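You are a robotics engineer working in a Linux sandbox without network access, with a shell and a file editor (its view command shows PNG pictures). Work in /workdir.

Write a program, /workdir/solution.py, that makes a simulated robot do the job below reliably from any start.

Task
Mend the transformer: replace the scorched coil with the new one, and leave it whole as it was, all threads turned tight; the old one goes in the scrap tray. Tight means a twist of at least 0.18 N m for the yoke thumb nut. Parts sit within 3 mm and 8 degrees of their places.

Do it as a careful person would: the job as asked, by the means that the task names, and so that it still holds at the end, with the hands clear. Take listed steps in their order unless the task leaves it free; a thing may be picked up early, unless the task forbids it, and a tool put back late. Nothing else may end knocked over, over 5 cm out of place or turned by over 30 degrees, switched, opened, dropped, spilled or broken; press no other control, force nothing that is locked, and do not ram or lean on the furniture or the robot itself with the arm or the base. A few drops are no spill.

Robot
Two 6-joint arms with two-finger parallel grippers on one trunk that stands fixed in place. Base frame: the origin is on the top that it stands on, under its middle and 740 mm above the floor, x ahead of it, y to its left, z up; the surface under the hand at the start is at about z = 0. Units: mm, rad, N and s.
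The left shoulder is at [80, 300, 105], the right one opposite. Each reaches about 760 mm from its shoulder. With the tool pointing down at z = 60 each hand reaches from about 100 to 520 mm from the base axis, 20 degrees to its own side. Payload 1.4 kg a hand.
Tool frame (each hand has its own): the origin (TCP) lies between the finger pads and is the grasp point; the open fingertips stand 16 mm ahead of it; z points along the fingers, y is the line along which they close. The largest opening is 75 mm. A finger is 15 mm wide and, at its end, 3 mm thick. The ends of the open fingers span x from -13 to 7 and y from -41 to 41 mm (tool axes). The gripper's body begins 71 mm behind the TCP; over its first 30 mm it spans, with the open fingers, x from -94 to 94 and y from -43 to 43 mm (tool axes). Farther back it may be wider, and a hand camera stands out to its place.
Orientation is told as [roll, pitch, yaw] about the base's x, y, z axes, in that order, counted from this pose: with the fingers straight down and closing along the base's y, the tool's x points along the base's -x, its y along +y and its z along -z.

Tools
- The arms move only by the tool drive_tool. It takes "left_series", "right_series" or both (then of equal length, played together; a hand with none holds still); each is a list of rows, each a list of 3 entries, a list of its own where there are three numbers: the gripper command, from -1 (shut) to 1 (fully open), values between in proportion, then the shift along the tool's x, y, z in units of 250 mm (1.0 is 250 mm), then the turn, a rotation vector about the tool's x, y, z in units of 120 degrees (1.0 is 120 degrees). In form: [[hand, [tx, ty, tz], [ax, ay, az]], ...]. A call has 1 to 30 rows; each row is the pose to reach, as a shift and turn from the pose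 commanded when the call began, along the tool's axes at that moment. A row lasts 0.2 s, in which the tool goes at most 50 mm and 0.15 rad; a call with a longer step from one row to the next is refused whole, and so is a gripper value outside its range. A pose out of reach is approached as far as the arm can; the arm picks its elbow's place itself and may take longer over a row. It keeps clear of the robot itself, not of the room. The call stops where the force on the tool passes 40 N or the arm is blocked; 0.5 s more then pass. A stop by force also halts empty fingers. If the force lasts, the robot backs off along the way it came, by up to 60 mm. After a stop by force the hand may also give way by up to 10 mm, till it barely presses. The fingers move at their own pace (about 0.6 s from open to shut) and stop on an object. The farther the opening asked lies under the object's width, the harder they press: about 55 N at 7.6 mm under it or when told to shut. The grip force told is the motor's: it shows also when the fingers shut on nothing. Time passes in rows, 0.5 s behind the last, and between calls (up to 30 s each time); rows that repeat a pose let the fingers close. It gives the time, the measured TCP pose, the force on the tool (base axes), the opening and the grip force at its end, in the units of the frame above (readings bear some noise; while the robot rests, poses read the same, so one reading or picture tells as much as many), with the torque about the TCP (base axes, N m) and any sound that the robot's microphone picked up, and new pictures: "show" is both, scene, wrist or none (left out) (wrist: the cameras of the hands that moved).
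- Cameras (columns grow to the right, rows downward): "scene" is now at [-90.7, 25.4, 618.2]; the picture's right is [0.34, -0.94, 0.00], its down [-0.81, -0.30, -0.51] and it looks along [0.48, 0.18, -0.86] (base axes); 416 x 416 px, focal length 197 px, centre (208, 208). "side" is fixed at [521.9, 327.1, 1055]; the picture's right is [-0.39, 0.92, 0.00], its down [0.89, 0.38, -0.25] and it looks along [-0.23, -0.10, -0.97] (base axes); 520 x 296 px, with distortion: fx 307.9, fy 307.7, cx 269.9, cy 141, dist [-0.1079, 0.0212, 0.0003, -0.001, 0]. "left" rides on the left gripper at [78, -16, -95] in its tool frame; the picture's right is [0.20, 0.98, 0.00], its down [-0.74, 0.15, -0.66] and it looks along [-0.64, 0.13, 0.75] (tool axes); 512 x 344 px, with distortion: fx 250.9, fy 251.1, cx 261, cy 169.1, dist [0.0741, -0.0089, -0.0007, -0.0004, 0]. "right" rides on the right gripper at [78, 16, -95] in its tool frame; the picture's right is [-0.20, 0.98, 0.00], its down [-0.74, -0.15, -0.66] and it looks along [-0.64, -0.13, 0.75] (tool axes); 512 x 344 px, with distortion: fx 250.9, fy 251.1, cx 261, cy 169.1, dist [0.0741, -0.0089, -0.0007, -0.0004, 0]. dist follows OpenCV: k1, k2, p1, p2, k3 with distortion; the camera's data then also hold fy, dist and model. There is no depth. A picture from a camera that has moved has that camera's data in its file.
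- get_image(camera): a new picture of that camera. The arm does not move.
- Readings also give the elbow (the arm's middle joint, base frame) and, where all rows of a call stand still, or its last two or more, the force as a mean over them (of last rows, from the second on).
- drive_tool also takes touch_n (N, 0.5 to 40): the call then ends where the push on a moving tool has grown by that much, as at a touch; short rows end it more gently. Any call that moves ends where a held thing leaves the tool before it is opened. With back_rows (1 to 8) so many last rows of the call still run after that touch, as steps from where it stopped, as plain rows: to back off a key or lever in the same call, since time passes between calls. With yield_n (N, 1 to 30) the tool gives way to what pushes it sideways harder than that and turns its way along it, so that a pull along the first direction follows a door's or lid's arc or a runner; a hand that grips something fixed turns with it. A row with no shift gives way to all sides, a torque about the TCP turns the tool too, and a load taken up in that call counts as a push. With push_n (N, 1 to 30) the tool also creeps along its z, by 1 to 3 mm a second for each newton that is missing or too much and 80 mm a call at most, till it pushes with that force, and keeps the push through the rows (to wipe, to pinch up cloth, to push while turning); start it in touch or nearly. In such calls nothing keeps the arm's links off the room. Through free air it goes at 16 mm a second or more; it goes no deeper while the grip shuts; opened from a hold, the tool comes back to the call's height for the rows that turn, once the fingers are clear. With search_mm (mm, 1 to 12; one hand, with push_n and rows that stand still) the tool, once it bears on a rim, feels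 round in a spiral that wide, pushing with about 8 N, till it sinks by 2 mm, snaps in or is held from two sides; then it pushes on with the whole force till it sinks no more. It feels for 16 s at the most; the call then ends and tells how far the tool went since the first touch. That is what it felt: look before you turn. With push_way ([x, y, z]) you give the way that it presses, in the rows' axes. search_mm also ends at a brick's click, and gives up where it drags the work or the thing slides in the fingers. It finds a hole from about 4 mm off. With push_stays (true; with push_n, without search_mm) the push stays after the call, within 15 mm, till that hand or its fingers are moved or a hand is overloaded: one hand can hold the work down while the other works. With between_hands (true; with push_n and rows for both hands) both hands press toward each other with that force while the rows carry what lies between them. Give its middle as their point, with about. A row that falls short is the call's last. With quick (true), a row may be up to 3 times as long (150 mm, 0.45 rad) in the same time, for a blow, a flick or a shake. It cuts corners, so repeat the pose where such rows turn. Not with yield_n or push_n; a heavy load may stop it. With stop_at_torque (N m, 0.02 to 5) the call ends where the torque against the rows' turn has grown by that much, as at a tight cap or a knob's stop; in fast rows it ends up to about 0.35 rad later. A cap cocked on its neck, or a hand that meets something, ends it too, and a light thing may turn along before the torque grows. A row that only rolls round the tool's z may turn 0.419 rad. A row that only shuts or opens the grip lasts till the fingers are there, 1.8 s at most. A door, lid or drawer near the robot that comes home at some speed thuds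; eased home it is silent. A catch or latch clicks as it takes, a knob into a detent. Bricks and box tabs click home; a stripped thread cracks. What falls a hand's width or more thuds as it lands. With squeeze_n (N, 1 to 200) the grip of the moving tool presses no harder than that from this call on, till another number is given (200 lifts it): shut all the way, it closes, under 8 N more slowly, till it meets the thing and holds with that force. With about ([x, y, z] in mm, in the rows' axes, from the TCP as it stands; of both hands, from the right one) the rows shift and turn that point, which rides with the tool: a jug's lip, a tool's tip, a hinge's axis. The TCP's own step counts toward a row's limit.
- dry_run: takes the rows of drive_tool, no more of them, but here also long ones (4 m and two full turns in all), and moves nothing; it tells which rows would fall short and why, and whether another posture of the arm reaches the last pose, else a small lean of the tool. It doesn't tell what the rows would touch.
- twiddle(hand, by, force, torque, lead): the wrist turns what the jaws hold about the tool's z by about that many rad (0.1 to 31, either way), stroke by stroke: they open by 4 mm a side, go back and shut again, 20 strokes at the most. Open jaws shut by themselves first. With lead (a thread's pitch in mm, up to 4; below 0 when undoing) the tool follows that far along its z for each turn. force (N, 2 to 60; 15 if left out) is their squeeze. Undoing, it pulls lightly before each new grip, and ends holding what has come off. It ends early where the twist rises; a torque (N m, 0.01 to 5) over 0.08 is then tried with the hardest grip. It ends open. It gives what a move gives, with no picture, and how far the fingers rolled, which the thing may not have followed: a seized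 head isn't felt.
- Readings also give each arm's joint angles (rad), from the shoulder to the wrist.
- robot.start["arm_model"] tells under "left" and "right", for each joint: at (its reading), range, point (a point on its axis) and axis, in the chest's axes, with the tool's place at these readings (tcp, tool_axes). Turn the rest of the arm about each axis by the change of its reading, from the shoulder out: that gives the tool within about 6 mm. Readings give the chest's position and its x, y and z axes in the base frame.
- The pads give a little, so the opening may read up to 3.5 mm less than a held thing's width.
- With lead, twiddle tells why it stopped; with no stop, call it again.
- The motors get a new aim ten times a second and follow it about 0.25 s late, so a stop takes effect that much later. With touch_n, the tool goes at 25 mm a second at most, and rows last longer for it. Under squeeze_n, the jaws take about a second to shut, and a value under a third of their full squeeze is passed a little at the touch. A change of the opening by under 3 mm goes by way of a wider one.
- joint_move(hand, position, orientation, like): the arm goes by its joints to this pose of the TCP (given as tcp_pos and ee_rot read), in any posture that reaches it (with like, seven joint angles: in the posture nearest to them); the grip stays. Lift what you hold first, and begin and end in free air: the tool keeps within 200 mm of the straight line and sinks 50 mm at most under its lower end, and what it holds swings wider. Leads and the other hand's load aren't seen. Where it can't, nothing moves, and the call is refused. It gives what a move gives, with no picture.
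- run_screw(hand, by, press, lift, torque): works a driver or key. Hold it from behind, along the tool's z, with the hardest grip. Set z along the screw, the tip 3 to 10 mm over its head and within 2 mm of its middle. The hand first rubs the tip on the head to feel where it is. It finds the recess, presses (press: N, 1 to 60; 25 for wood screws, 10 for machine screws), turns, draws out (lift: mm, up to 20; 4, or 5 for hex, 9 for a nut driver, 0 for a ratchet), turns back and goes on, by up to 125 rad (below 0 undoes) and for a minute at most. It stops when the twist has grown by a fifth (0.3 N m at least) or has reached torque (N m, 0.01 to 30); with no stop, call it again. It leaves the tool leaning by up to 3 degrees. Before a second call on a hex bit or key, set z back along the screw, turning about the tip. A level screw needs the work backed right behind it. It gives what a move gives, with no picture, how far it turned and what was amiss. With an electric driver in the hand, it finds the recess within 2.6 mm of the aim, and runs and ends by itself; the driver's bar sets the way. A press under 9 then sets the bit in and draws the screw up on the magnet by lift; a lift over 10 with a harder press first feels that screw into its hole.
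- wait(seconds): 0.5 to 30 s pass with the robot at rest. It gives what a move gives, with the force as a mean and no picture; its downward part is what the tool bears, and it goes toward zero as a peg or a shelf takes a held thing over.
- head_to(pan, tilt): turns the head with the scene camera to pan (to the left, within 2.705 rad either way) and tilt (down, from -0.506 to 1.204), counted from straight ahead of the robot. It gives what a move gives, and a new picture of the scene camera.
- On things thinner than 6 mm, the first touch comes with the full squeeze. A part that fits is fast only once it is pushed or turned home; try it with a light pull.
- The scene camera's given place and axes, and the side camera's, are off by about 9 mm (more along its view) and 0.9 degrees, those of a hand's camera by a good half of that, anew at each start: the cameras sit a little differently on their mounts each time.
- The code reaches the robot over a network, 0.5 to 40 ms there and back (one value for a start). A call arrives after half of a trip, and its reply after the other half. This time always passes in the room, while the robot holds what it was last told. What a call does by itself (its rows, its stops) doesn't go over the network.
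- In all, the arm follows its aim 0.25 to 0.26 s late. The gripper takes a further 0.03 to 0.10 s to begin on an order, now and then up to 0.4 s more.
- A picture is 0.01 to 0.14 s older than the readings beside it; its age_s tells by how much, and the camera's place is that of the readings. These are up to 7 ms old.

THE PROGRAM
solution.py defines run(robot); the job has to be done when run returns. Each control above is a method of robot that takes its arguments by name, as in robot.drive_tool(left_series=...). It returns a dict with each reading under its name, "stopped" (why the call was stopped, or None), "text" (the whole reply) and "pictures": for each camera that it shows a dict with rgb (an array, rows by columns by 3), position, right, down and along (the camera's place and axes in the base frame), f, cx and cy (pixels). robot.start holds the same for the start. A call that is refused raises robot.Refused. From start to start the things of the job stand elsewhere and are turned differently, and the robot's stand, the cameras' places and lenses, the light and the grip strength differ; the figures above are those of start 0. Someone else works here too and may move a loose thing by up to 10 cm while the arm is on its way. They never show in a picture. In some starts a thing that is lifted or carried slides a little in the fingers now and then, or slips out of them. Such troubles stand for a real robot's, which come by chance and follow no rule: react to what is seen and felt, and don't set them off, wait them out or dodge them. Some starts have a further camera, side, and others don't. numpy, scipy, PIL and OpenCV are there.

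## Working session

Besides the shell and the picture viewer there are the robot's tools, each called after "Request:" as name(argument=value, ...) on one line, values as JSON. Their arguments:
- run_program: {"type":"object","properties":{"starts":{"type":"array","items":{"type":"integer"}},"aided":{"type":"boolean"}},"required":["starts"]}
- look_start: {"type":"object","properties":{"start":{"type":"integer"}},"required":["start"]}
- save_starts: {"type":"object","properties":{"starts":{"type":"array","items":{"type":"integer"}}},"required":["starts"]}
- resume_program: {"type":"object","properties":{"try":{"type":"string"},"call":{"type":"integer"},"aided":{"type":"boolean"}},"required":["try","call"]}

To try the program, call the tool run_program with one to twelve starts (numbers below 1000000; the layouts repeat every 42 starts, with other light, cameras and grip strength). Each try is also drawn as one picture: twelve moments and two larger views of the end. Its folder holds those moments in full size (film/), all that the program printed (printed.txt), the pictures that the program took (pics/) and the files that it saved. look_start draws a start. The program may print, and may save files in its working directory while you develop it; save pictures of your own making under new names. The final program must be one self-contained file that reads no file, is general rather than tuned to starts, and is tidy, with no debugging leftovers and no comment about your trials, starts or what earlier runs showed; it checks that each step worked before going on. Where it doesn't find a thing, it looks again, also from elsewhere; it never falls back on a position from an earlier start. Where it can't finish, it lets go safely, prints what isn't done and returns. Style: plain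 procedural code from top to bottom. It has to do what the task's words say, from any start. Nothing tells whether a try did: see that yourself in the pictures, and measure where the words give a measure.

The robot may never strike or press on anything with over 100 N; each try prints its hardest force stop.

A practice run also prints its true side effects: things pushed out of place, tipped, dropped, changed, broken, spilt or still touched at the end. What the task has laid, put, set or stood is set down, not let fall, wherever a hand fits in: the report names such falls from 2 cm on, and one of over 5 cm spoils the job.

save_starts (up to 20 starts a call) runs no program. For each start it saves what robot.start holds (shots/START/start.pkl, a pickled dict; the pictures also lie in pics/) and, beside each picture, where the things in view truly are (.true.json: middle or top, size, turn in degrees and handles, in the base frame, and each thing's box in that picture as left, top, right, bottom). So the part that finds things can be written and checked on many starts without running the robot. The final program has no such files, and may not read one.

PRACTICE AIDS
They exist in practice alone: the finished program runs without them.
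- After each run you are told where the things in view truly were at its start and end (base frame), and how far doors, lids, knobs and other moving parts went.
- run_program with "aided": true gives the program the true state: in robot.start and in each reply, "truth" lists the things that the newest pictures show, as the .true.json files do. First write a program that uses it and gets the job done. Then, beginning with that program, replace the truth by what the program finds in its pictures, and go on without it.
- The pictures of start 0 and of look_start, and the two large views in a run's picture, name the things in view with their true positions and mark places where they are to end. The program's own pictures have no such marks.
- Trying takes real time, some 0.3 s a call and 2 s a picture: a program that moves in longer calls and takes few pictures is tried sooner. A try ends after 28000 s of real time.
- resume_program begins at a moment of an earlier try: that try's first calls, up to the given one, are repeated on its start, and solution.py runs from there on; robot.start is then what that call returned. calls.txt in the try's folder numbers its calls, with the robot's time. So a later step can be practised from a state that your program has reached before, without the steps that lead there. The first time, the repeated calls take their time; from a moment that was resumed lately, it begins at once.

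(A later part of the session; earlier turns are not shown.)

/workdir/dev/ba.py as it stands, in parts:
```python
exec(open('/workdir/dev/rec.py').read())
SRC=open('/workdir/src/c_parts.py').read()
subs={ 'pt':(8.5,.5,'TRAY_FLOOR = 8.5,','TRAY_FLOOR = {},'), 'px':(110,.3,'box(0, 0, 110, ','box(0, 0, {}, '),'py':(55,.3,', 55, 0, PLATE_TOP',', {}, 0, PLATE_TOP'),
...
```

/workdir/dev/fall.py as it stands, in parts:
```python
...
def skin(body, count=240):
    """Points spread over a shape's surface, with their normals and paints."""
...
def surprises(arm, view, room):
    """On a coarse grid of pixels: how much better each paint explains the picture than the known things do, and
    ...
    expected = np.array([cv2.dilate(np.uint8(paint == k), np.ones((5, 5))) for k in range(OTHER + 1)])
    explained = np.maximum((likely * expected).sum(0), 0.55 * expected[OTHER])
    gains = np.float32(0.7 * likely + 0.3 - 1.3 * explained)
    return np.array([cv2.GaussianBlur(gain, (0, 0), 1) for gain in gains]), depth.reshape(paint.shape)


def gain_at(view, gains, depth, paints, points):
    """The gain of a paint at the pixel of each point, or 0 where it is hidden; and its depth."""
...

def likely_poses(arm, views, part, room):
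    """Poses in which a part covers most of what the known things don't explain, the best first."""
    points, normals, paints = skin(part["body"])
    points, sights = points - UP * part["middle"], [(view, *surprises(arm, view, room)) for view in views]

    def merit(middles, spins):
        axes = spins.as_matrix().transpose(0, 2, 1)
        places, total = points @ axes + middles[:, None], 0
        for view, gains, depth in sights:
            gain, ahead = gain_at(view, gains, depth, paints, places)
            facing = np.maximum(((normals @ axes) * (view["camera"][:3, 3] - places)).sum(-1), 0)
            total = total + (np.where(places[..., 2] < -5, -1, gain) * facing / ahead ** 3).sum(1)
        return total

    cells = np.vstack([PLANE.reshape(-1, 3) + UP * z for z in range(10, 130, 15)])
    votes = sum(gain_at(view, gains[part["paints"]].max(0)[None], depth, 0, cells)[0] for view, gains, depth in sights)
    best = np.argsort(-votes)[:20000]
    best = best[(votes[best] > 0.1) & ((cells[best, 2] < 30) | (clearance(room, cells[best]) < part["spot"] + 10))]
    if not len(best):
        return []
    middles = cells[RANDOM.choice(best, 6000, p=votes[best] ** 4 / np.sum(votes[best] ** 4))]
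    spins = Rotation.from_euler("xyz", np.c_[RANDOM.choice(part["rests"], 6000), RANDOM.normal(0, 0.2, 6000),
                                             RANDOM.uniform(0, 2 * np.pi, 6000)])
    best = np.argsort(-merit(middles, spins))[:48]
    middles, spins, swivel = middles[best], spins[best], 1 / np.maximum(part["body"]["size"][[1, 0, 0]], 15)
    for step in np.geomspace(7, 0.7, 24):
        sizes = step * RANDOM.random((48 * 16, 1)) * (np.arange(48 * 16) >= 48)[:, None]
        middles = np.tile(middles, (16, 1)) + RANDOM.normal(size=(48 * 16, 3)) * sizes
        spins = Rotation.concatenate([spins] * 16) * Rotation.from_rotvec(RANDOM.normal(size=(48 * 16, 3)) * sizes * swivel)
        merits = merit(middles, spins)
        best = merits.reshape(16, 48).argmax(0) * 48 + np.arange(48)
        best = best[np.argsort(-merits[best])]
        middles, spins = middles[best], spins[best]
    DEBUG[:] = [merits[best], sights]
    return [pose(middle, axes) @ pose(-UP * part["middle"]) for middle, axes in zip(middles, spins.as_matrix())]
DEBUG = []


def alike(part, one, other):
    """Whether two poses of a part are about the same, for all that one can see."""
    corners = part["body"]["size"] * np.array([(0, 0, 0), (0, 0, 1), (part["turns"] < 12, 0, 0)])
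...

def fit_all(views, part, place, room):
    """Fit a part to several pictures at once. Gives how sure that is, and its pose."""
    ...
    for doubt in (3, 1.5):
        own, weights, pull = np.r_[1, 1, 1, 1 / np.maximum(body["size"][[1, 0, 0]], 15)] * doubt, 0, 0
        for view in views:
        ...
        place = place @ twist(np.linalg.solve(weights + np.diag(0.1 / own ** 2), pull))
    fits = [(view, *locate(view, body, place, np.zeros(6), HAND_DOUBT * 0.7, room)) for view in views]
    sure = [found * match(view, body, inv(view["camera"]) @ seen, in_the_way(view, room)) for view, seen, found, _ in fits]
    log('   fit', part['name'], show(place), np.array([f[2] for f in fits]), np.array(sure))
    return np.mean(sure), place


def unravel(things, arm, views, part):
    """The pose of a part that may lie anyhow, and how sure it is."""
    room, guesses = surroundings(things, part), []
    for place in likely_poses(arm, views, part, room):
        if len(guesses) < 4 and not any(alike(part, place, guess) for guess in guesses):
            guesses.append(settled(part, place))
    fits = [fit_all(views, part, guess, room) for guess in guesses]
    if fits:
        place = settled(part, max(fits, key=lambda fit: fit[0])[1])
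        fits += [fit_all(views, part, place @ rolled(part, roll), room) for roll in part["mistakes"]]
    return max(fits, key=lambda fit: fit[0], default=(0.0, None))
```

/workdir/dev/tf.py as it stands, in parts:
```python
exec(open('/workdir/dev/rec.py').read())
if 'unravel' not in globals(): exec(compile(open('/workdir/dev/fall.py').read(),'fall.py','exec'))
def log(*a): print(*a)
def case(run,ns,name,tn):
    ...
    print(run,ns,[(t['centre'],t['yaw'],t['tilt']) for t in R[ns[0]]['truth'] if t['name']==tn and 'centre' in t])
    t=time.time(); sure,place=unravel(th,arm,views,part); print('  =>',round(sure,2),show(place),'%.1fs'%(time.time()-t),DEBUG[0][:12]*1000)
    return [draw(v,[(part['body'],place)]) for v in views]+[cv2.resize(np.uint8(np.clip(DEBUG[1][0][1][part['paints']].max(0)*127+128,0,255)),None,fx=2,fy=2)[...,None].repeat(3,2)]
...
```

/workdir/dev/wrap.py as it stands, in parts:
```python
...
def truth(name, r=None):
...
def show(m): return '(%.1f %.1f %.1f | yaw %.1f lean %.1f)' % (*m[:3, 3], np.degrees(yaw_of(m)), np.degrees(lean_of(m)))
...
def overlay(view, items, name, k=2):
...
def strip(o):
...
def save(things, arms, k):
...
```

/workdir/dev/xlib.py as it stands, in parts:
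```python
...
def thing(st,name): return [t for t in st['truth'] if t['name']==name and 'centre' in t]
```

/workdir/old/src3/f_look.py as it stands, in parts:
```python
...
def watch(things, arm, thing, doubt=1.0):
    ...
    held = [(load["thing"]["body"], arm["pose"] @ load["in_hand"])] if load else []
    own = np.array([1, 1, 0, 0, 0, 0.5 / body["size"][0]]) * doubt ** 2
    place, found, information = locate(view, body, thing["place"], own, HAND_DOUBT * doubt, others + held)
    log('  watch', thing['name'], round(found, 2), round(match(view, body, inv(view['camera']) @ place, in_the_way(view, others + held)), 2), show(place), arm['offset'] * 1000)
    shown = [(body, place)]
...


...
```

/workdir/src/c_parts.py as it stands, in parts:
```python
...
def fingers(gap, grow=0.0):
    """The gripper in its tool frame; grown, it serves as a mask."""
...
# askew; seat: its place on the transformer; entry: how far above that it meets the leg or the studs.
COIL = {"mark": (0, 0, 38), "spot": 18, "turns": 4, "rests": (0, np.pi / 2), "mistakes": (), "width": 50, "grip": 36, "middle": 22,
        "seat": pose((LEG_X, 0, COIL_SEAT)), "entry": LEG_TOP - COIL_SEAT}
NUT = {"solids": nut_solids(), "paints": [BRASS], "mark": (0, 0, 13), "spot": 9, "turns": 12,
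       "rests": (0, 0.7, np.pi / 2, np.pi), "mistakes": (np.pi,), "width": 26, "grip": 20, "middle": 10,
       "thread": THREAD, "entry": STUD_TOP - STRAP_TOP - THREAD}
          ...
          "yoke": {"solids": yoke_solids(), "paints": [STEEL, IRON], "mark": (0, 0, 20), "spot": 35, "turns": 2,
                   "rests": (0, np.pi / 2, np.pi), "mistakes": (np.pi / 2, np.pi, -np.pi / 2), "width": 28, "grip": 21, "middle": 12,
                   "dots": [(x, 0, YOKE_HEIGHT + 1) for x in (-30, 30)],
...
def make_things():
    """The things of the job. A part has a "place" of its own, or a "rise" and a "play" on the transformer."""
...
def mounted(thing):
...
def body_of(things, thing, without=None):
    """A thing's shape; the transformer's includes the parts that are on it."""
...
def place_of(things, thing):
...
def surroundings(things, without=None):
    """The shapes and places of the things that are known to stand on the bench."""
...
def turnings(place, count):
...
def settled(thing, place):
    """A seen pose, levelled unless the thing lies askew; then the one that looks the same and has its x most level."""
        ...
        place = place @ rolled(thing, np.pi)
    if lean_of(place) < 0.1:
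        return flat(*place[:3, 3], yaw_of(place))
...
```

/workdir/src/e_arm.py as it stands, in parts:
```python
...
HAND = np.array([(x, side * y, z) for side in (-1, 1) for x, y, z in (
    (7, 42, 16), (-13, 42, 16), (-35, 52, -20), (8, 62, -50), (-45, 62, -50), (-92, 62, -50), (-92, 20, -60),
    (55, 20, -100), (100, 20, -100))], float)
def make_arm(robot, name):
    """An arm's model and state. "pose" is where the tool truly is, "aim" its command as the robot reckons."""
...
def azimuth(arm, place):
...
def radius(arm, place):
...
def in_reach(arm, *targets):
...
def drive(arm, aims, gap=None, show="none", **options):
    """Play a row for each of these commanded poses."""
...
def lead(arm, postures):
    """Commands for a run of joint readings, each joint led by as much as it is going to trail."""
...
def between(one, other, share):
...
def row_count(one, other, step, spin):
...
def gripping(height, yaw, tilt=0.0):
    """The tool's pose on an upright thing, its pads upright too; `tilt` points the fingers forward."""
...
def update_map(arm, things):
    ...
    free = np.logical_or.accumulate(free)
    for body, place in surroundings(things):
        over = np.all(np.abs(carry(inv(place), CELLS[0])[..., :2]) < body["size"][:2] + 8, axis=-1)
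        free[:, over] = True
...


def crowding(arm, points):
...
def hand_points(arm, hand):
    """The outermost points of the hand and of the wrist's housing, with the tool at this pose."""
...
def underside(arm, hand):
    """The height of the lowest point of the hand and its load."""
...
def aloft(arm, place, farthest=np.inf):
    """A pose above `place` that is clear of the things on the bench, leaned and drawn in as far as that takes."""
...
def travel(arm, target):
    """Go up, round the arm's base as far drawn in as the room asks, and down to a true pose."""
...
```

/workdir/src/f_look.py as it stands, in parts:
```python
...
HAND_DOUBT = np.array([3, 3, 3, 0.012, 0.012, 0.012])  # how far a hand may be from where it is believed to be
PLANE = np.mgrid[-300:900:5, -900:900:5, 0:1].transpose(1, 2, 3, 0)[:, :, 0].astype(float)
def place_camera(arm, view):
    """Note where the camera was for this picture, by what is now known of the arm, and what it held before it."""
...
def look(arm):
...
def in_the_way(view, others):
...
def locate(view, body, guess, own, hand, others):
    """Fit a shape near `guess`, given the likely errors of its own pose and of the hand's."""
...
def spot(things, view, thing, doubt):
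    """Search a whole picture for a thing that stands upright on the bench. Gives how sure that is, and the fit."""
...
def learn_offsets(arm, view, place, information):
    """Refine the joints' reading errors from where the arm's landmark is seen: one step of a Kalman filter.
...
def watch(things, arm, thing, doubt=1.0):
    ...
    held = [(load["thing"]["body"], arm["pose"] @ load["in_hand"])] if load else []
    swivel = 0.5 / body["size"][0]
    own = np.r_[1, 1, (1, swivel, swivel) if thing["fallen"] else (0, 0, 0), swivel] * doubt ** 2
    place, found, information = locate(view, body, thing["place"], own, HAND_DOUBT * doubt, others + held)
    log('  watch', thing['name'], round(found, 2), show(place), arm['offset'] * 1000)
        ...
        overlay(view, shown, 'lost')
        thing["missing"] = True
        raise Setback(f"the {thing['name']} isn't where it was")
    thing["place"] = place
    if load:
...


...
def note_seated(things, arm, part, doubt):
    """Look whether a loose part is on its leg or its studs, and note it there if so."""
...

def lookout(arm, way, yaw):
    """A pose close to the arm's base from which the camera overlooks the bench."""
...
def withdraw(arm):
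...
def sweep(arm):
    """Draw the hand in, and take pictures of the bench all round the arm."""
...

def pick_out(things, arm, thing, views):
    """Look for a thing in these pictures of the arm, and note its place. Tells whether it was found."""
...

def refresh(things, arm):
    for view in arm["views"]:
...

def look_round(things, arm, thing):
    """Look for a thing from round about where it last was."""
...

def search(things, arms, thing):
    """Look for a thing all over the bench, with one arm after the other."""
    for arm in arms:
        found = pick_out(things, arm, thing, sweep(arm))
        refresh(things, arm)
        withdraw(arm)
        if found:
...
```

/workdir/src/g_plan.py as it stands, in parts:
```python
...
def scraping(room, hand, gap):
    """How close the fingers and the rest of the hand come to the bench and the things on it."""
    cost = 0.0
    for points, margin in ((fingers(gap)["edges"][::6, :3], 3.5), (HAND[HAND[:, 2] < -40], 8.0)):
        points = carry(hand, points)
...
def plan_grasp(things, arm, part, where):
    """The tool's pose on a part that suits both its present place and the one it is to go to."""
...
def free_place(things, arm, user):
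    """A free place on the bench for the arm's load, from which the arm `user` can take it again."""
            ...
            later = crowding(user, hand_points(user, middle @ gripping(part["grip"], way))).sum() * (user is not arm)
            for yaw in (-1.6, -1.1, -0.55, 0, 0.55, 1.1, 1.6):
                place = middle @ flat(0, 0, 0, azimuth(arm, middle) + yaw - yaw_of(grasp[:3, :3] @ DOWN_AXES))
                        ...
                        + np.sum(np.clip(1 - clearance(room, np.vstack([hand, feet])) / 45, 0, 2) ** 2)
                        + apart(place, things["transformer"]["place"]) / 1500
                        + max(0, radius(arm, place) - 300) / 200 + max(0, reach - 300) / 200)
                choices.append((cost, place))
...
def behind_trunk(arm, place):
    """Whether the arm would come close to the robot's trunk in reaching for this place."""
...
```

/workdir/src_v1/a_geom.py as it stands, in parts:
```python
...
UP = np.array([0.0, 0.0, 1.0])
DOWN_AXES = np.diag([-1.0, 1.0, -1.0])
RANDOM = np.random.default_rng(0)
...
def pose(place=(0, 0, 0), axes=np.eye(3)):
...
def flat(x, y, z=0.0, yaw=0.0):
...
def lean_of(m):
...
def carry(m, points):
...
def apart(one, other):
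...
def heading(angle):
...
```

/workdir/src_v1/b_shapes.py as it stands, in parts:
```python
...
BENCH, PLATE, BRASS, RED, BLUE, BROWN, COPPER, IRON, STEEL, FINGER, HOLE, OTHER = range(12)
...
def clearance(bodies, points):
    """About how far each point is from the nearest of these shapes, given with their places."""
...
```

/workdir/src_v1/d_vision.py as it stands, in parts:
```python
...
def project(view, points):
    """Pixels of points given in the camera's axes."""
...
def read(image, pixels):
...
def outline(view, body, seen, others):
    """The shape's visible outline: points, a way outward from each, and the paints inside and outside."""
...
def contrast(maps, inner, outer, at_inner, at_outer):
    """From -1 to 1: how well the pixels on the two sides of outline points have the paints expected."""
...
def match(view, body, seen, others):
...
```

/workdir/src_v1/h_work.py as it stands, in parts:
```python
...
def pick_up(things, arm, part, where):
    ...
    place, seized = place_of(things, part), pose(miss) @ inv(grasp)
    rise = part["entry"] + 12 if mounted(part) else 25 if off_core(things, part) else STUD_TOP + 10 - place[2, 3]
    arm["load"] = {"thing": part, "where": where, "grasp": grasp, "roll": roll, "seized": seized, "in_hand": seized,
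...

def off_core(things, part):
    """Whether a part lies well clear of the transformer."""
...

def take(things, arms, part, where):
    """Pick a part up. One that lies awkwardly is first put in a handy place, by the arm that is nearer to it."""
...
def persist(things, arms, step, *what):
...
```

View /workdir/dev/m.png

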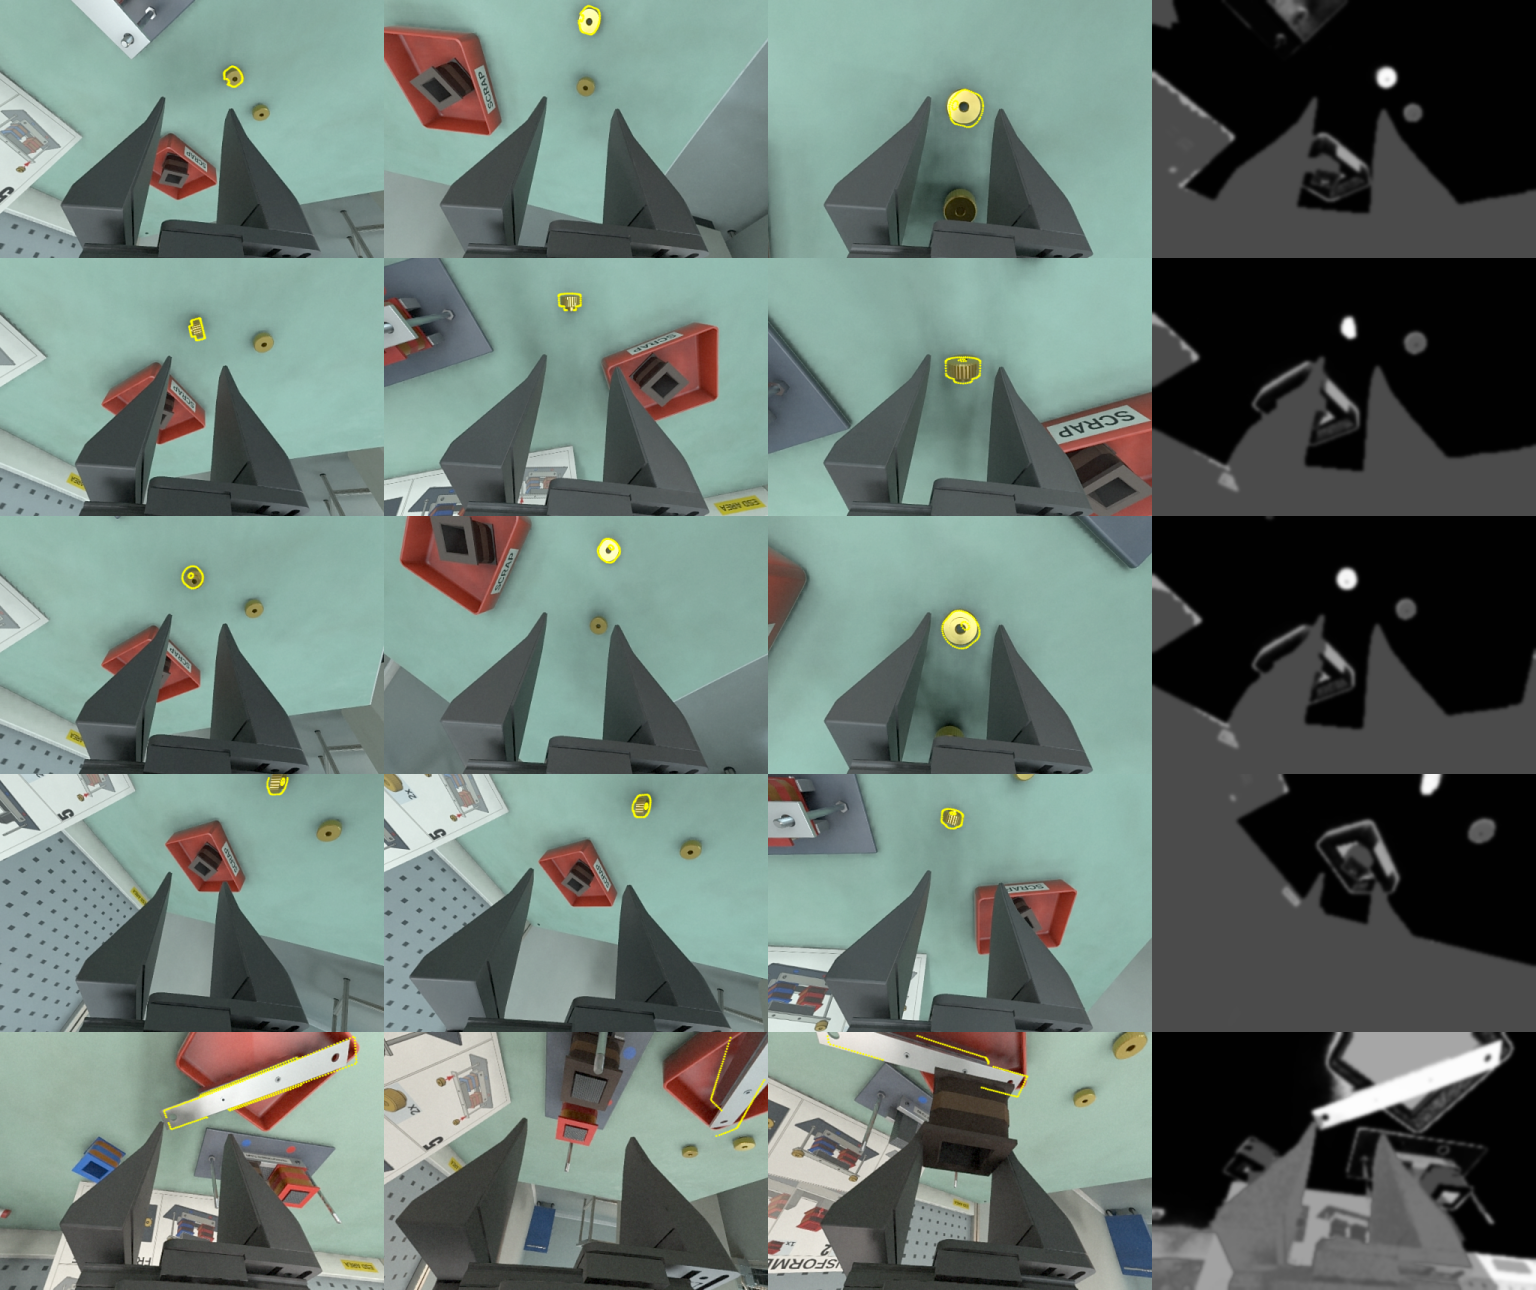

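```bash
cd /workdir && python3 - <<'E'
p='dev/fall.py'; s=open(p).read()
old=s[s.index('def likely_poses'):s.index('def fit_all')]
s=s.replace(old,'''def likely_poses(arm, views, part, room):
    """For each way in which a part may rest, the pose in which it covers most of what the known things don't explain."""
    points, normals, paints = skin(part["body"])
    points, sights = points - UP * part["middle"], [(view, *surprises(arm, view, room)) for view in views]

    def merit(states, roll):
        """A state is the part's middle, its roll beyond `roll`, its pitch and its yaw."""
        axes = Rotation.from_euler("xyz", states[:, 3:] + (roll, 0, 0)).as_matrix().transpose(0, 2, 1)
        places, total = points @ axes + states[:, None, :3], 0
        for view, gains, depth in sights:
            gain, ahead = gain_at(view, gains, depth, paints, places)
            facing = np.maximum(((normals @ axes) * (view["camera"][:3, 3] - places)).sum(-1), 0)
            total = total + (np.where(places[..., 2] < -5, -1, gain) * facing / ahead ** 3).sum(1)
        return total * np.exp(-0.3 * (states[:, 3:5] ** 2).sum(1))

    cells = np.vstack([PLANE.reshape(-1, 3) + UP * z for z in range(10, 130, 15)])
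    votes = sum(gain_at(view, gains[part["paints"]].max(0)[None], depth, 0, cells)[0] for view, gains, depth in sights)
    best = np.argsort(-votes)[:20000]
    best = best[(votes[best] > 0.1) & ((cells[best, 2] < 30) | (clearance(room, cells[best]) < part["spot"] + 10))]
    steps, poses = np.r_[1, 1, 1, part["sway"] / part["body"]["size"][[1, 0]], 1 / part["body"]["size"][0]], []
    for roll in part["rests"] if len(best) else ():
        middles = cells[RANDOM.choice(best, 3000, p=votes[best] ** 4 / np.sum(votes[best] ** 4))]
        states = np.c_[middles, RANDOM.normal(0, 0.15 * part["sway"], (3000, 2)), RANDOM.uniform(0, 2 * np.pi, 3000)]
        states = states[np.argsort(-merit(states, roll))[:20]]
        for size in np.geomspace(9, 1, 24):
            moves = RANDOM.normal(size=(20, 20, 6)) * steps * size * np.linspace(0, 1, 20)[:, None, None]
            merits = merit((states + moves).reshape(-1, 6), roll).reshape(20, 20)
            states = (states + moves)[merits.argmax(0), np.arange(20)]
        state = states[merits.max(0).argmax()]
        poses.append(pose(state[:3], Rotation.from_euler("xyz", state[3:] + (roll, 0, 0)).as_matrix())
                     @ pose(-UP * part["middle"]))
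        log('   likely', round(roll, 1), show(poses[-1]), round(merits.max() * 1000, 2))
    DEBUG[:] = [np.zeros(1), sights]
    return poses
DEBUG = []


def likeness(view, body, place, room):
    """How well a shape's outline fits the picture, at the best of some small shifts."""
    seen, shifts = inv(view["camera"]) @ place, np.mgrid[-7:8, -7:8].T.reshape(-1, 1, 2)
    points, outward, inner, outer = outline(view, body, seen, in_the_way(view, room))
    sides = [project(view, carry(seen, points + outward * k)) + shifts for k in (-1.5, 1.5)]
    return contrast(view["paint"], inner, outer, *sides).sum(1).max() / max(len(points), 20)


''')
old=s[s.index('def unravel'):]
s=s.replace(old,'''def unravel(things, arm, views, part):
    """The pose of a part that may lie anyhow, and how sure it is."""
    room, fits = surroundings(things, part), [(0.0, None)]
    for place in likely_poses(arm, views, part, room):
        middle = pose(carry(place, UP * part["middle"]))
        guesses = [turned @ inv(middle) @ place for turned in turnings(middle, 24)]
        guess = max(guesses, key=lambda guess: sum(likeness(view, part["body"], guess, room) for view in views))
        fits.append(fit_all(views, part, guess, room))
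    return max(fits, key=lambda fit: fit[0])
''')
s=s.replace('''own, weights, pull = np.r_[1, 1, 1, 1 / np.maximum(body["size"][[1, 0, 0]], 15)] * doubt, 0, 0''','''own, weights, pull = np.r_[1, 1, 1, 0.6 / body["size"][[1, 0, 0]]] * doubt, 0, 0''')
s=s.replace("0.55 * expected[OTHER])","0.77 * expected[OTHER] * (0.3 + 0.7 * likely[[STEEL, IRON, BROWN]].sum(0)))") if False else s
s=s.replace('''    explained = np.maximum((likely * expected).sum(0), 0.55 * expected[OTHER])
    gains = np.float32(0.7 * likely + 0.3 - 1.3 * explained)
''','''    gains = np.float32(0.8 * likely + 0.2 - 1.2 * (likely * expected).sum(0))
    gains = np.where(expected[OTHER], gains * 0.4 - 0.25, gains)
''')
open(p,'w').write(s)
p='src/c_parts.py'; s=open(p).read()
s=s.replace('"mistakes": (), ','"sway": 1, ').replace('"mistakes": (np.pi,), ','"sway": 0, ').replace('"mistakes": (np.pi / 2, np.pi, -np.pi / 2), ','"sway": 1, ')
open(p,'w').write(s)
E
python3 dev/tf.py 2>&1 | tail -60
```

```text
025_start41 (226, 228, 230) [([301.0, 434.0, 8.0], -11.0, 0), ([253.0, 368.0, 8.0], 35.0, 0)]
   likely 0 (240.3 369.7 1.3 | yaw 55.8 lean 0.0) 3.84
   likely 0.7 (238.5 376.5 4.6 | yaw 15.9 lean 40.1) 4.23
   likely 1.6 (229.1 369.0 25.1 | yaw 95.8 lean 90.0) 3.58
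   likely 3.1 (240.0 370.9 24.7 | yaw 0.0 lean 180.0) 4.25
   fit first nut (240.9 371.7 -3.1 | yaw 101.0 lean 3.2) [0.91 0.74 0.64] [0.8  0.64 0.57]
   fit first nut (244.5 376.7 4.7 | yaw -45.1 lean 43.2) [0.79 0.32 0.47] [0.68 0.27 0.41]
   fit first nut (240.0 380.5 19.1 | yaw -9.3 lean 83.6) [0.69 0.42 0.42] [0.58 0.33 0.34]
   fit first nut (239.3 370.8 19.5 | yaw 142.8 lean 175.6) [0.83 0.73 0.66] [0.73 0.65 0.59]
  => 0.67 (240.9 371.7 -3.1 | yaw 101.0 lean 3.2) 10.4s [0.]
025_start41 (247, 249, 251) [([301.0, 434.0, 8.0], -11.0, 0), ([313.0, 338.0, 13.0], -144.0, 90)]
   likely 0 (302.0 343.0 -2.9 | yaw -59.8 lean 0.0) 2.25
   likely 0.7 (296.9 342.3 1.4 | yaw 103.0 lean 40.1) 3.08
   likely 1.6 (305.8 337.0 12.7 | yaw -144.6 lean 90.0) 3.62
   likely 3.1 (301.3 344.0 16.0 | yaw 0.0 lean 180.0) 3.04
   fit first nut (300.0 345.8 -1.3 | yaw -0.1 lean 3.9) [0.52 0.51 0.57] [0.39 0.39 0.46]
   fit first nut (296.0 350.5 3.4 | yaw 41.4 lean 41.2) [0.47 0.59 0.54] [0.37 0.45 0.46]
   fit first nut (306.4 337.1 11.1 | yaw -142.0 lean 88.7) [0.96 1.   0.92] [0.84 0.89 0.78]
   fit first nut (299.9 346.1 18.5 | yaw 125.2 lean 179.1) [0.53 0.48 0.59] [0.39 0.37 0.47]
  => 0.84 (306.4 337.1 11.1 | yaw -142.0 lean 88.7) 9.2s [0.]
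025_start41 (269, 271, 273) [([301.0, 434.0, 8.0], -11.0, 0), ([292.0, 334.0, 8.0], 141.0, 180)]
   likely 0 (278.9 336.4 -4.8 | yaw 155.0 lean 0.0) 2.97
   likely 0.7 (273.1 339.5 -1.6 | yaw 60.9 lean 40.1) 3.36
   likely 1.6 (278.7 326.4 7.3 | yaw -177.9 lean 90.0) 3.0
   likely 3.1 (278.6 337.0 17.0 | yaw 0.0 lean 180.0) 4.34
   fit first nut (279.2 337.6 -8.9 | yaw 170.8 lean 2.3) [0.87 0.72 0.84] [0.76 0.53 0.77]
   fit first nut (283.2 342.8 -2.8 | yaw -41.8 lean 48.1) [0.81 0.68 0.7 ] [0.72 0.5  0.62]
   fit first nut (279.9 347.0 9.3 | yaw -14.8 lean 90.1) [0.6  0.49 0.49] [0.47 0.32 0.39]
   fit first nut (278.5 337.0 12.4 | yaw -33.7 lean 177.4) [1.   0.77 0.84] [0.88 0.56 0.77]
  => 0.74 (278.5 337.0 12.4 | yaw -33.7 lean 177.4) 9.0s [0.]
025_start41 (293, 301, 315) [([301.0, 434.0, 8.0], -11.0, 0), ([289.0, 338.0, 13.0], 34.0, 90)]
   likely 0 (278.8 340.7 -4.5 | yaw 139.1 lean 0.0) 1.87
   likely 0.7 (279.7 335.2 -2.3 | yaw 163.6 lean 40.1) 2.09
   likely 1.6 (285.9 336.6 7.1 | yaw -143.6 lean 90.0) 1.65
   likely 3.1 (280.4 344.5 12.6 | yaw 0.0 lean 180.0) 2.09
   fit first nut (280.6 340.7 -5.8 | yaw 138.9 lean 2.4) [0.48 0.53 0.53] [0.4  0.42 0.43]
   fit first nut (276.4 346.0 -3.9 | yaw 43.3 lean 40.3) [0.55 0.56 0.53] [0.47 0.46 0.43]
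   fit first nut (274.0 351.0 5.0 | yaw 34.8 lean 90.0) [0.97 0.89 0.97] [0.86 0.74 0.86]
   fit first nut (281.5 341.8 12.6 | yaw 129.1 lean 176.5) [0.47 0.5  0.49] [0.38 0.4  0.4 ]
  => 0.82 (274.0 351.0 5.0 | yaw 34.8 lean 90.0) 9.6s [0.]
025_start14 (136, 138, 147) [([273.0, 159.0, 47.0], -108.0, 12)]
   likely 0 (278.8 156.8 30.8 | yaw 75.5 lean 13.7) 3.28
   likely 1.6 (292.9 158.7 38.0 | yaw -104.5 lean 43.2) 2.43
   likely 3.1 (273.6 164.5 59.2 | yaw -122.7 lean 157.8) 0.95
   fit yoke (285.2 154.2 34.9 | yaw 74.0 lean 24.0) [0.61 0.27 0.18] [0.43 0.   0.1 ]
   fit yoke (284.4 153.6 37.8 | yaw -106.4 lean 24.9) [0.65 0.52 0.16] [0.49 0.   0.08]
   fit yoke (276.9 162.7 57.6 | yaw -120.7 lean 149.7) [0.52 0.35 0.55] [0.1  0.   0.13]
  => 0.19 (284.4 153.6 37.8 | yaw -106.4 lean 24.9) 8.8s [0.]
```

```bash
cd /workdir && python3 - <<'E'
f=open('dev/fall.py').read()
f=f.replace('''    DEBUG[:] = [np.zeros(1), sights]
    return poses
DEBUG = []
''','''    return poses
''')
f=f.replace('''    fits = [(view, *locate(view, body, place, np.zeros(6), HAND_DOUBT * 0.7, room)) for view in views]
    sure = [found * match(view, body, inv(view["camera"]) @ seen, in_the_way(view, room)) for view, seen, found, _ in fits]
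    log('   fit', part['name'], show(place), np.array([f[2] for f in fits]), np.array(sure))
    return np.mean(sure), place
''','''    sure = []
    for view in views:
        seen, found, _ = locate(view, body, place, np.zeros(6), HAND_DOUBT * 0.7, room)
        sure.append(found * match(view, body, inv(view["camera"]) @ seen, in_the_way(view, room)))
    log('   fit', part['name'], show(place), np.array(sure))
    return sum(sure) / (np.count_nonzero(sure) + 0.5), place
''')
s=open('src/f_look.py').read()
head,tail=s[:s.index('def lookout')],s[s.index('def lookout'):]
head=head.replace('''    swivel = 0.5 / body["size"][0]
    own = np.r_[1, 1, (1, swivel, swivel) if thing["fallen"] else (0, 0, 0), swivel] * doubt ** 2
''','''    own = np.array([1, 1, 0, 0, 0, 0.5 / body["size"][0]]) * doubt ** 2
    own[:3] += thing["fallen"]
''')
head=head.replace('''        thing["missing"] = True
''','''        thing["missing"] = True
        thing["fallen"] |= "rests" in thing and arm["landmark"] == "transformer"
''')
old=tail[tail.index('def pick_out'):tail.index('def refresh')]
tail=tail.replace(old,'''def viewpoint(things, arm, point, side, near):
    """A free pose from which the camera looks at a point from this side; if `near`, as low as the room allows."""
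    room, way, choices = surroundings(things), azimuth(arm, pose(point)), []
    for height in (point[2] + 40, point[2] + 75, 165) if near else (165,):
        for drawn_in in range(0, 400, 40):
            ground = point * (1, 1, 0) - heading(way + side) * 0.35 * (height - point[2]) - heading(way) * drawn_in
            hand = pose(ground) @ gripping(height, way + side)
            hand = aloft(arm, hand) if height >= 165 else hand
            cramped = np.clip(1 - clearance(room, carry(hand, HAND)) / 35, 0, 2).sum() * (height < 165)
            if radius(arm, hand) > 120 and in_reach(arm, hand) and not behind_trunk(arm, hand):
                choices.append((crowding(arm, hand_points(arm, hand)).sum() + 5 * cramped + height / 100
                                + drawn_in / 60 + max(0, radius(arm, hand) - 350) / 40, hand))
    return min(choices, key=lambda choice: choice[0], default=(0, lookout(arm, way, way + side)))[1]


def look_at(things, arm, point, near=False):
    """Pictures of a point from three sides."""
    arm["grip"], views = 1.0, []
    for side in (0, 1.2, -1.2):
        travel(arm, viewpoint(things, arm, point, side, near))
        views.append(look(arm))
    return views


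def examine(things, arm, part, views):
    """Look in these pictures for a part that may lie anyhow, and then make sure of it from close by."""
    sure, place = unravel(things, arm, views, part)
    log('unravel far', part['name'], round(sure, 2), place is not None and show(place))
    if sure > 0.12:
        views = look_at(things, arm, carry(place, UP * part["middle"]), "thread" in part)
        sure, place = unravel(things, arm, views, part)
        log('unravel near', part['name'], round(sure, 2), place is not None and show(place))
    if place is not None: [overlay(v, [(part['body'], place)], 'fall%d' % k) for k, v in enumerate(views)]
    if sure > 0.25:
        part.update(place=settled(part, place), missing=False)
    return sure > 0.25


def pick_out(things, arm, thing, views):
    """Look for a thing in these pictures of the arm, and note its place. Tells whether it was found."""
    views = [place_camera(arm, view) for view in views]
    if thing["fallen"]:
        return examine(things, arm, thing, views)
    sightings = [(*spot(things, view, thing, 2 if arm["landmark"] else 4), view) for view in views]
    sure, place, information, view = max(sightings, key=lambda sighting: sighting[0])
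    log('pick out', thing['name'], arm['name'], np.array([s[0] for s in sightings]), place is not None and show(place))
    if place is not None: overlay(view, [(body_of(things, thing), place)], 'spot_' + thing['name'][:4].strip())
    if sure < 0.25:
        return False
    if arm["landmark"] in (None, thing["name"]):
        arm.update(landmark=thing["name"], anchor=None)
        place = learn_offsets(arm, view, place, information)
    thing.update(place=settled(thing, place), missing=False)
    thing.setdefault("home", thing["place"])
    return True


''')
old=tail[tail.index('def look_round'):tail.index('def search')]
tail=tail.replace(old,'')
tail=tail.replace('''        found = pick_out(things, arm, thing, sweep(arm))
        refresh(things, arm)
''','''        views = sweep(arm)
        refresh(things, arm)
        found = pick_out(things, arm, thing, views)
        refresh(things, arm)
''')
open('src/f_look.py','w').write(head.rstrip('\n')+'\n'+f.rstrip('\n')+'\n\n\n# ---------------------------------------------------------------- looking round\n\n'+tail)

p='src/c_parts.py'; s=open(p).read()
s=s.replace('''    if lean_of(place) < 0.1:''','''    if not thing["fallen"] or lean_of(place) * thing["body"]["size"][0] < 2.5:''')
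open(p,'w').write(s)

p='src/e_arm.py'; s=open(p).read()
s=s.replace('''    for body, place in surroundings(things):
        over''','''    homes = [(thing["body"], thing["home"]) for thing in things.values() if "home" in thing]
    for body, place in surroundings(things) + homes:
        over''')
open(p,'w').write(s)

p='src/g_plan.py'; s=open(p).read()
s=s.replace('''    cost = 0.0
    for points, margin in''','''    corners = np.vstack([hand[:3, 3] + UP * 500] + [carry(place, body["edges"][::7, :3]) for body, place in room])
    corners = corners[norm(corners - carry(hand, -UP * 35), axis=1) < 80]
    cost = np.clip(1 - clearance([(fingers(gap), hand)], corners) / 3.5, 0, 3).sum() / 2
    for points, margin in''')
s=s.replace('''            for yaw in (-1.6, -1.1,''','''            way_there = np.linspace(arm["pose"][:3, 3] * (1, 1, 0), middle[:3, 3], 14) + UP * 8
            carrying = apart(middle, arm["pose"]) * (0.001 + 0.008 * np.mean(clearance(room, way_there) < 25))
            for yaw in (-1.6, -1.1,''')
s=s.replace('''                        + apart(place, things["transformer"]["place"]) / 1500
''','''                        + apart(place, things["transformer"]["place"]) / 1500 + carrying
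''')
open(p,'w').write(s)

p='src/h_work.py'; s=open(p).read()
old=s[s.index('def off_core'):s.index('def take(')]
s=s.replace(old,'''def lies_free(things, part):
    """Whether a part lies on the bench, clear of all other things."""
    if mounted(part):
        return False
    outline_below = carry(part["place"], part["body"]["edges"][:, :3]) * (1, 1, 0) + UP * 2
    return clearance(surroundings(things, part), outline_below).min() > 8


def is_at(things, part, where):
    if where == "transformer" or mounted(part):
        return where == "transformer" and mounted(part)
    if where == "bench":
        return lies_free(things, part)
    middle = carry(inv(things["tray"]["place"]) @ part["place"], UP * part["middle"])
    return bool(np.all(np.abs(middle) < (55, 40, 37)))


def find_again(things, arms, thing):
    """Find a thing that isn't where it was, if that is so."""
    if not thing["missing"]:
        return
    if thing["fallen"]:
        arm, seat = arms[0], things["transformer"]["place"] @ thing["seat"]
        if apart(thing["place"], seat) < 50:
            travel(arm, aloft(arm, flat(*seat[:3, 3]) @ gripping(165 - seat[2, 3], azimuth(arm, seat))))
            if note_seated(things, arm, thing, 2.5):
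                return
    arm = min(arms, key=lambda arm: radius(arm, thing["place"]) - 200 * (arm is arms[0]) + 200 * (not arm["views"]))
    if arm is not arms[0]:
        withdraw(arms[0])
    if not pick_out(things, arm, thing, look_at(things, arm, thing["place"][:3, 3] * (1, 1, 0) + UP * 20)):
        withdraw(arm)
        search(things, arms, thing)
    elif arm is not arms[0]:
        withdraw(arm)


''')
s=s.replace('25 if off_core(things, part) else','25 if lies_free(things, part) else')
open(p,'w').write(s)
E
cat > dev/x13.py <<'E'
# drop drill: lets go of the load at chosen moments
DR = np.random.default_rng(int(time.time()) % 100000)
PLAN = {'first nut': 3, 'second nut': 1, 'yoke': 3, 'old coil': 1, 'new coil': 2}
LEFT = dict(PLAN); PHASE = [0]
follow0 = follow
def follow(arm, postures, rest=1, free=True):
    load = arm['load']
    if load and LEFT[load['thing']['name']] > 0 and not load['roll'] and underside(arm, arm['pose']) > 15 and DR.random() < 0.45:
        LEFT[load['thing']['name']] -= 1
        k = int(DR.integers(1, len(postures) + 1))
        if k > 3: follow0(arm, postures[:k - 3], 0, False)
        aims, last = [], arm['aim']
        for aim in lead(arm, postures[max(k - 3, 0):k + 2]):
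            count = row_count(last, aim, 48, 0.145); aims += [between(last, aim, (j + 1) / count) for j in range(count)]; last = aim
        drive(arm, aims, load['thing']['width'] + 6)
        log('DROP', load['thing']['name'], 'from', show(arm['pose'] @ load['in_hand']))
        drive(arm, [arm['aim']] * 2)
        drive(arm, [arm['aim']], 0)
        log('NOT DROPPED'); return
    return follow0(arm, postures, rest, free)
examine0 = examine
def examine(things, arm, part, views):
    r = examine0(things, arm, part, views)
    tn = {'yoke': 'core yoke', 'old coil': 'scorched coil', 'new coil': 'new coil'}.get(part['name'], 'yoke thumb nut')
    log('EXAMINED', r, part['name'], carry(part['place'], UP * part['middle']), show(part['place']), 'TRUE', [(t['centre'], t['yaw'], t['tilt']) for t in truth(tn)])
    return r
def main(robot):
    things, arms = make_things(), [make_arm(robot, n) for n in ('left', 'right')]
    for k, (_, step, *what) in enumerate(STEPS[:8]):
        if k == 6: LEFT.update({'yoke': 2, 'first nut': 2})
        try: persist(things, arms, step, *what)
        except Setback as e:
            log('GAVE UP', e); print('gave up at', what); break
        save(things, arms, k + 1)
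E
./mk.sh dev/x13.py && python3 dev/names.py | grep -v "unused local"; sed -i 's/DEBUG\[0\]\[:12\]\*1000/""/; s/return \[draw(v,\[(part\[.body.\],place)\]) for v in views\].*/return [draw(v,[(part["body"],place)]) for v in views]/' dev/tf.py; python3 - <<'E'
exec(open('/workdir/dev/rec.py').read())
import pickle
def log(*a): print(*a)
things,arms,k=pickle.load(open('/workdir/runs/025_start14/cp_122.pkl','rb'))
fresh=make_things()
for name,t in things.items(): t.update({key:v for key,v in fresh[name].items() if key not in('place','rise','missing','fallen','play','tight')})
arm=arms[0]
for pt in ([350,360,10],[430,60,20],[490,190,110],[260,185,14],[100,100,10],[300,-100,10]):
    for side in (0,1.2,-1.2):
        t=time.time(); h=viewpoint(things,arm,np.array(pt,float),side,True); print(pt,side,show(h@pose(axes=DOWN_AXES)),round(time.time()-t,2))
t=time.time(); g=plan_grasp(things,arm,things['yoke'],'bench'); print(time.time()-t)
y=things['yoke']; arm['pose']=place_of(things,y)@g; arm['load']=dict(thing=y,roll=0,grasp=g); y.update(rise=None,place=None)
t=time.time(); free_place(things,arm,arm); print(time.time()-t)
t=time.time(); g=plan_grasp(things,arm,things['old coil'],'tray'); print(time.time()-t)
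t=time.time(); g=plan_grasp(things,arm,things['first nut'],'transformer'); print(time.time()-t)
E
```

```text
unused top ['COPPER', 'PHASE', 'checkpoint', 'draw_map', 'job', 'restore', 'resume', 'true_flat']
[350, 360, 10] 0 (324.3 354.7 85.0 | yaw 11.7 lean 0.0) 0.12
[350, 360, 10] 1.2 (345.6 334.1 85.0 | yaw 80.5 lean 0.0) 0.16
[350, 360, 10] -1.2 (335.7 382.0 85.0 | yaw -57.1 lean 0.0) 0.16
[430, 60, 20] 0 (353.8 109.4 165.0 | yaw -33.0 lean 5.7) 0.08
[430, 60, 20] 1.2 (321.7 73.8 165.0 | yaw 35.8 lean 2.9) 0.09
[430, 60, 20] -1.2 (373.2 153.2 165.0 | yaw -101.7 lean 2.9) 0.09
[490, 190, 110] 0 (393.8 214.6 165.0 | yaw -14.3 lean 5.7) 0.13
[490, 190, 110] 1.2 (401.3 194.1 165.0 | yaw 54.4 lean 5.7) 0.16
[490, 190, 110] -1.2 (410.2 228.9 165.0 | yaw -83.1 lean 5.7) 0.16
[260, 185, 14] 0 (237.2 198.1 89.0 | yaw -29.9 lean 0.0) 0.16
[260, 185, 14] 1.2 (239.6 168.5 89.0 | yaw 38.9 lean 0.0) 0.18
[260, 185, 14] -1.2 (263.9 211.0 89.0 | yaw -98.6 lean 0.0) 0.2
[100, 100, 10] 0 (97.2 113.7 50.0 | yaw -78.7 lean 0.0) 0.18
[100, 100, 10] 1.2 (86.2 102.4 50.0 | yaw -9.9 lean 0.0) 0.18
[100, 100, 10] -1.2 (111.8 107.5 50.0 | yaw -147.4 lean 0.0) 0.18
[300, -100, 10] 0 (231.0 14.9 50.0 | yaw -59.0 lean 0.0) 0.07
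[300, -100, 10] 1.2 (212.4 -1.6 85.0 | yaw 9.7 lean 0.0) 0.07
[300, -100, 10] -1.2 (254.3 23.6 85.0 | yaw -127.8 lean 0.0) 0.07
grasp yoke bench 0.9 yaw 0.0 tilt 0.0
0.06973409652709961
free place yoke 2.25 (391.4 464.2 0.0 | yaw -5.2 lean 0.0)
0.763484001159668
grasp old coil tray 0.89 yaw 3.14 tilt 0.0
0.3997170925140381
grasp first nut transformer 0.74 yaw 0.0 tilt 0.0
0.5496037006378174
```

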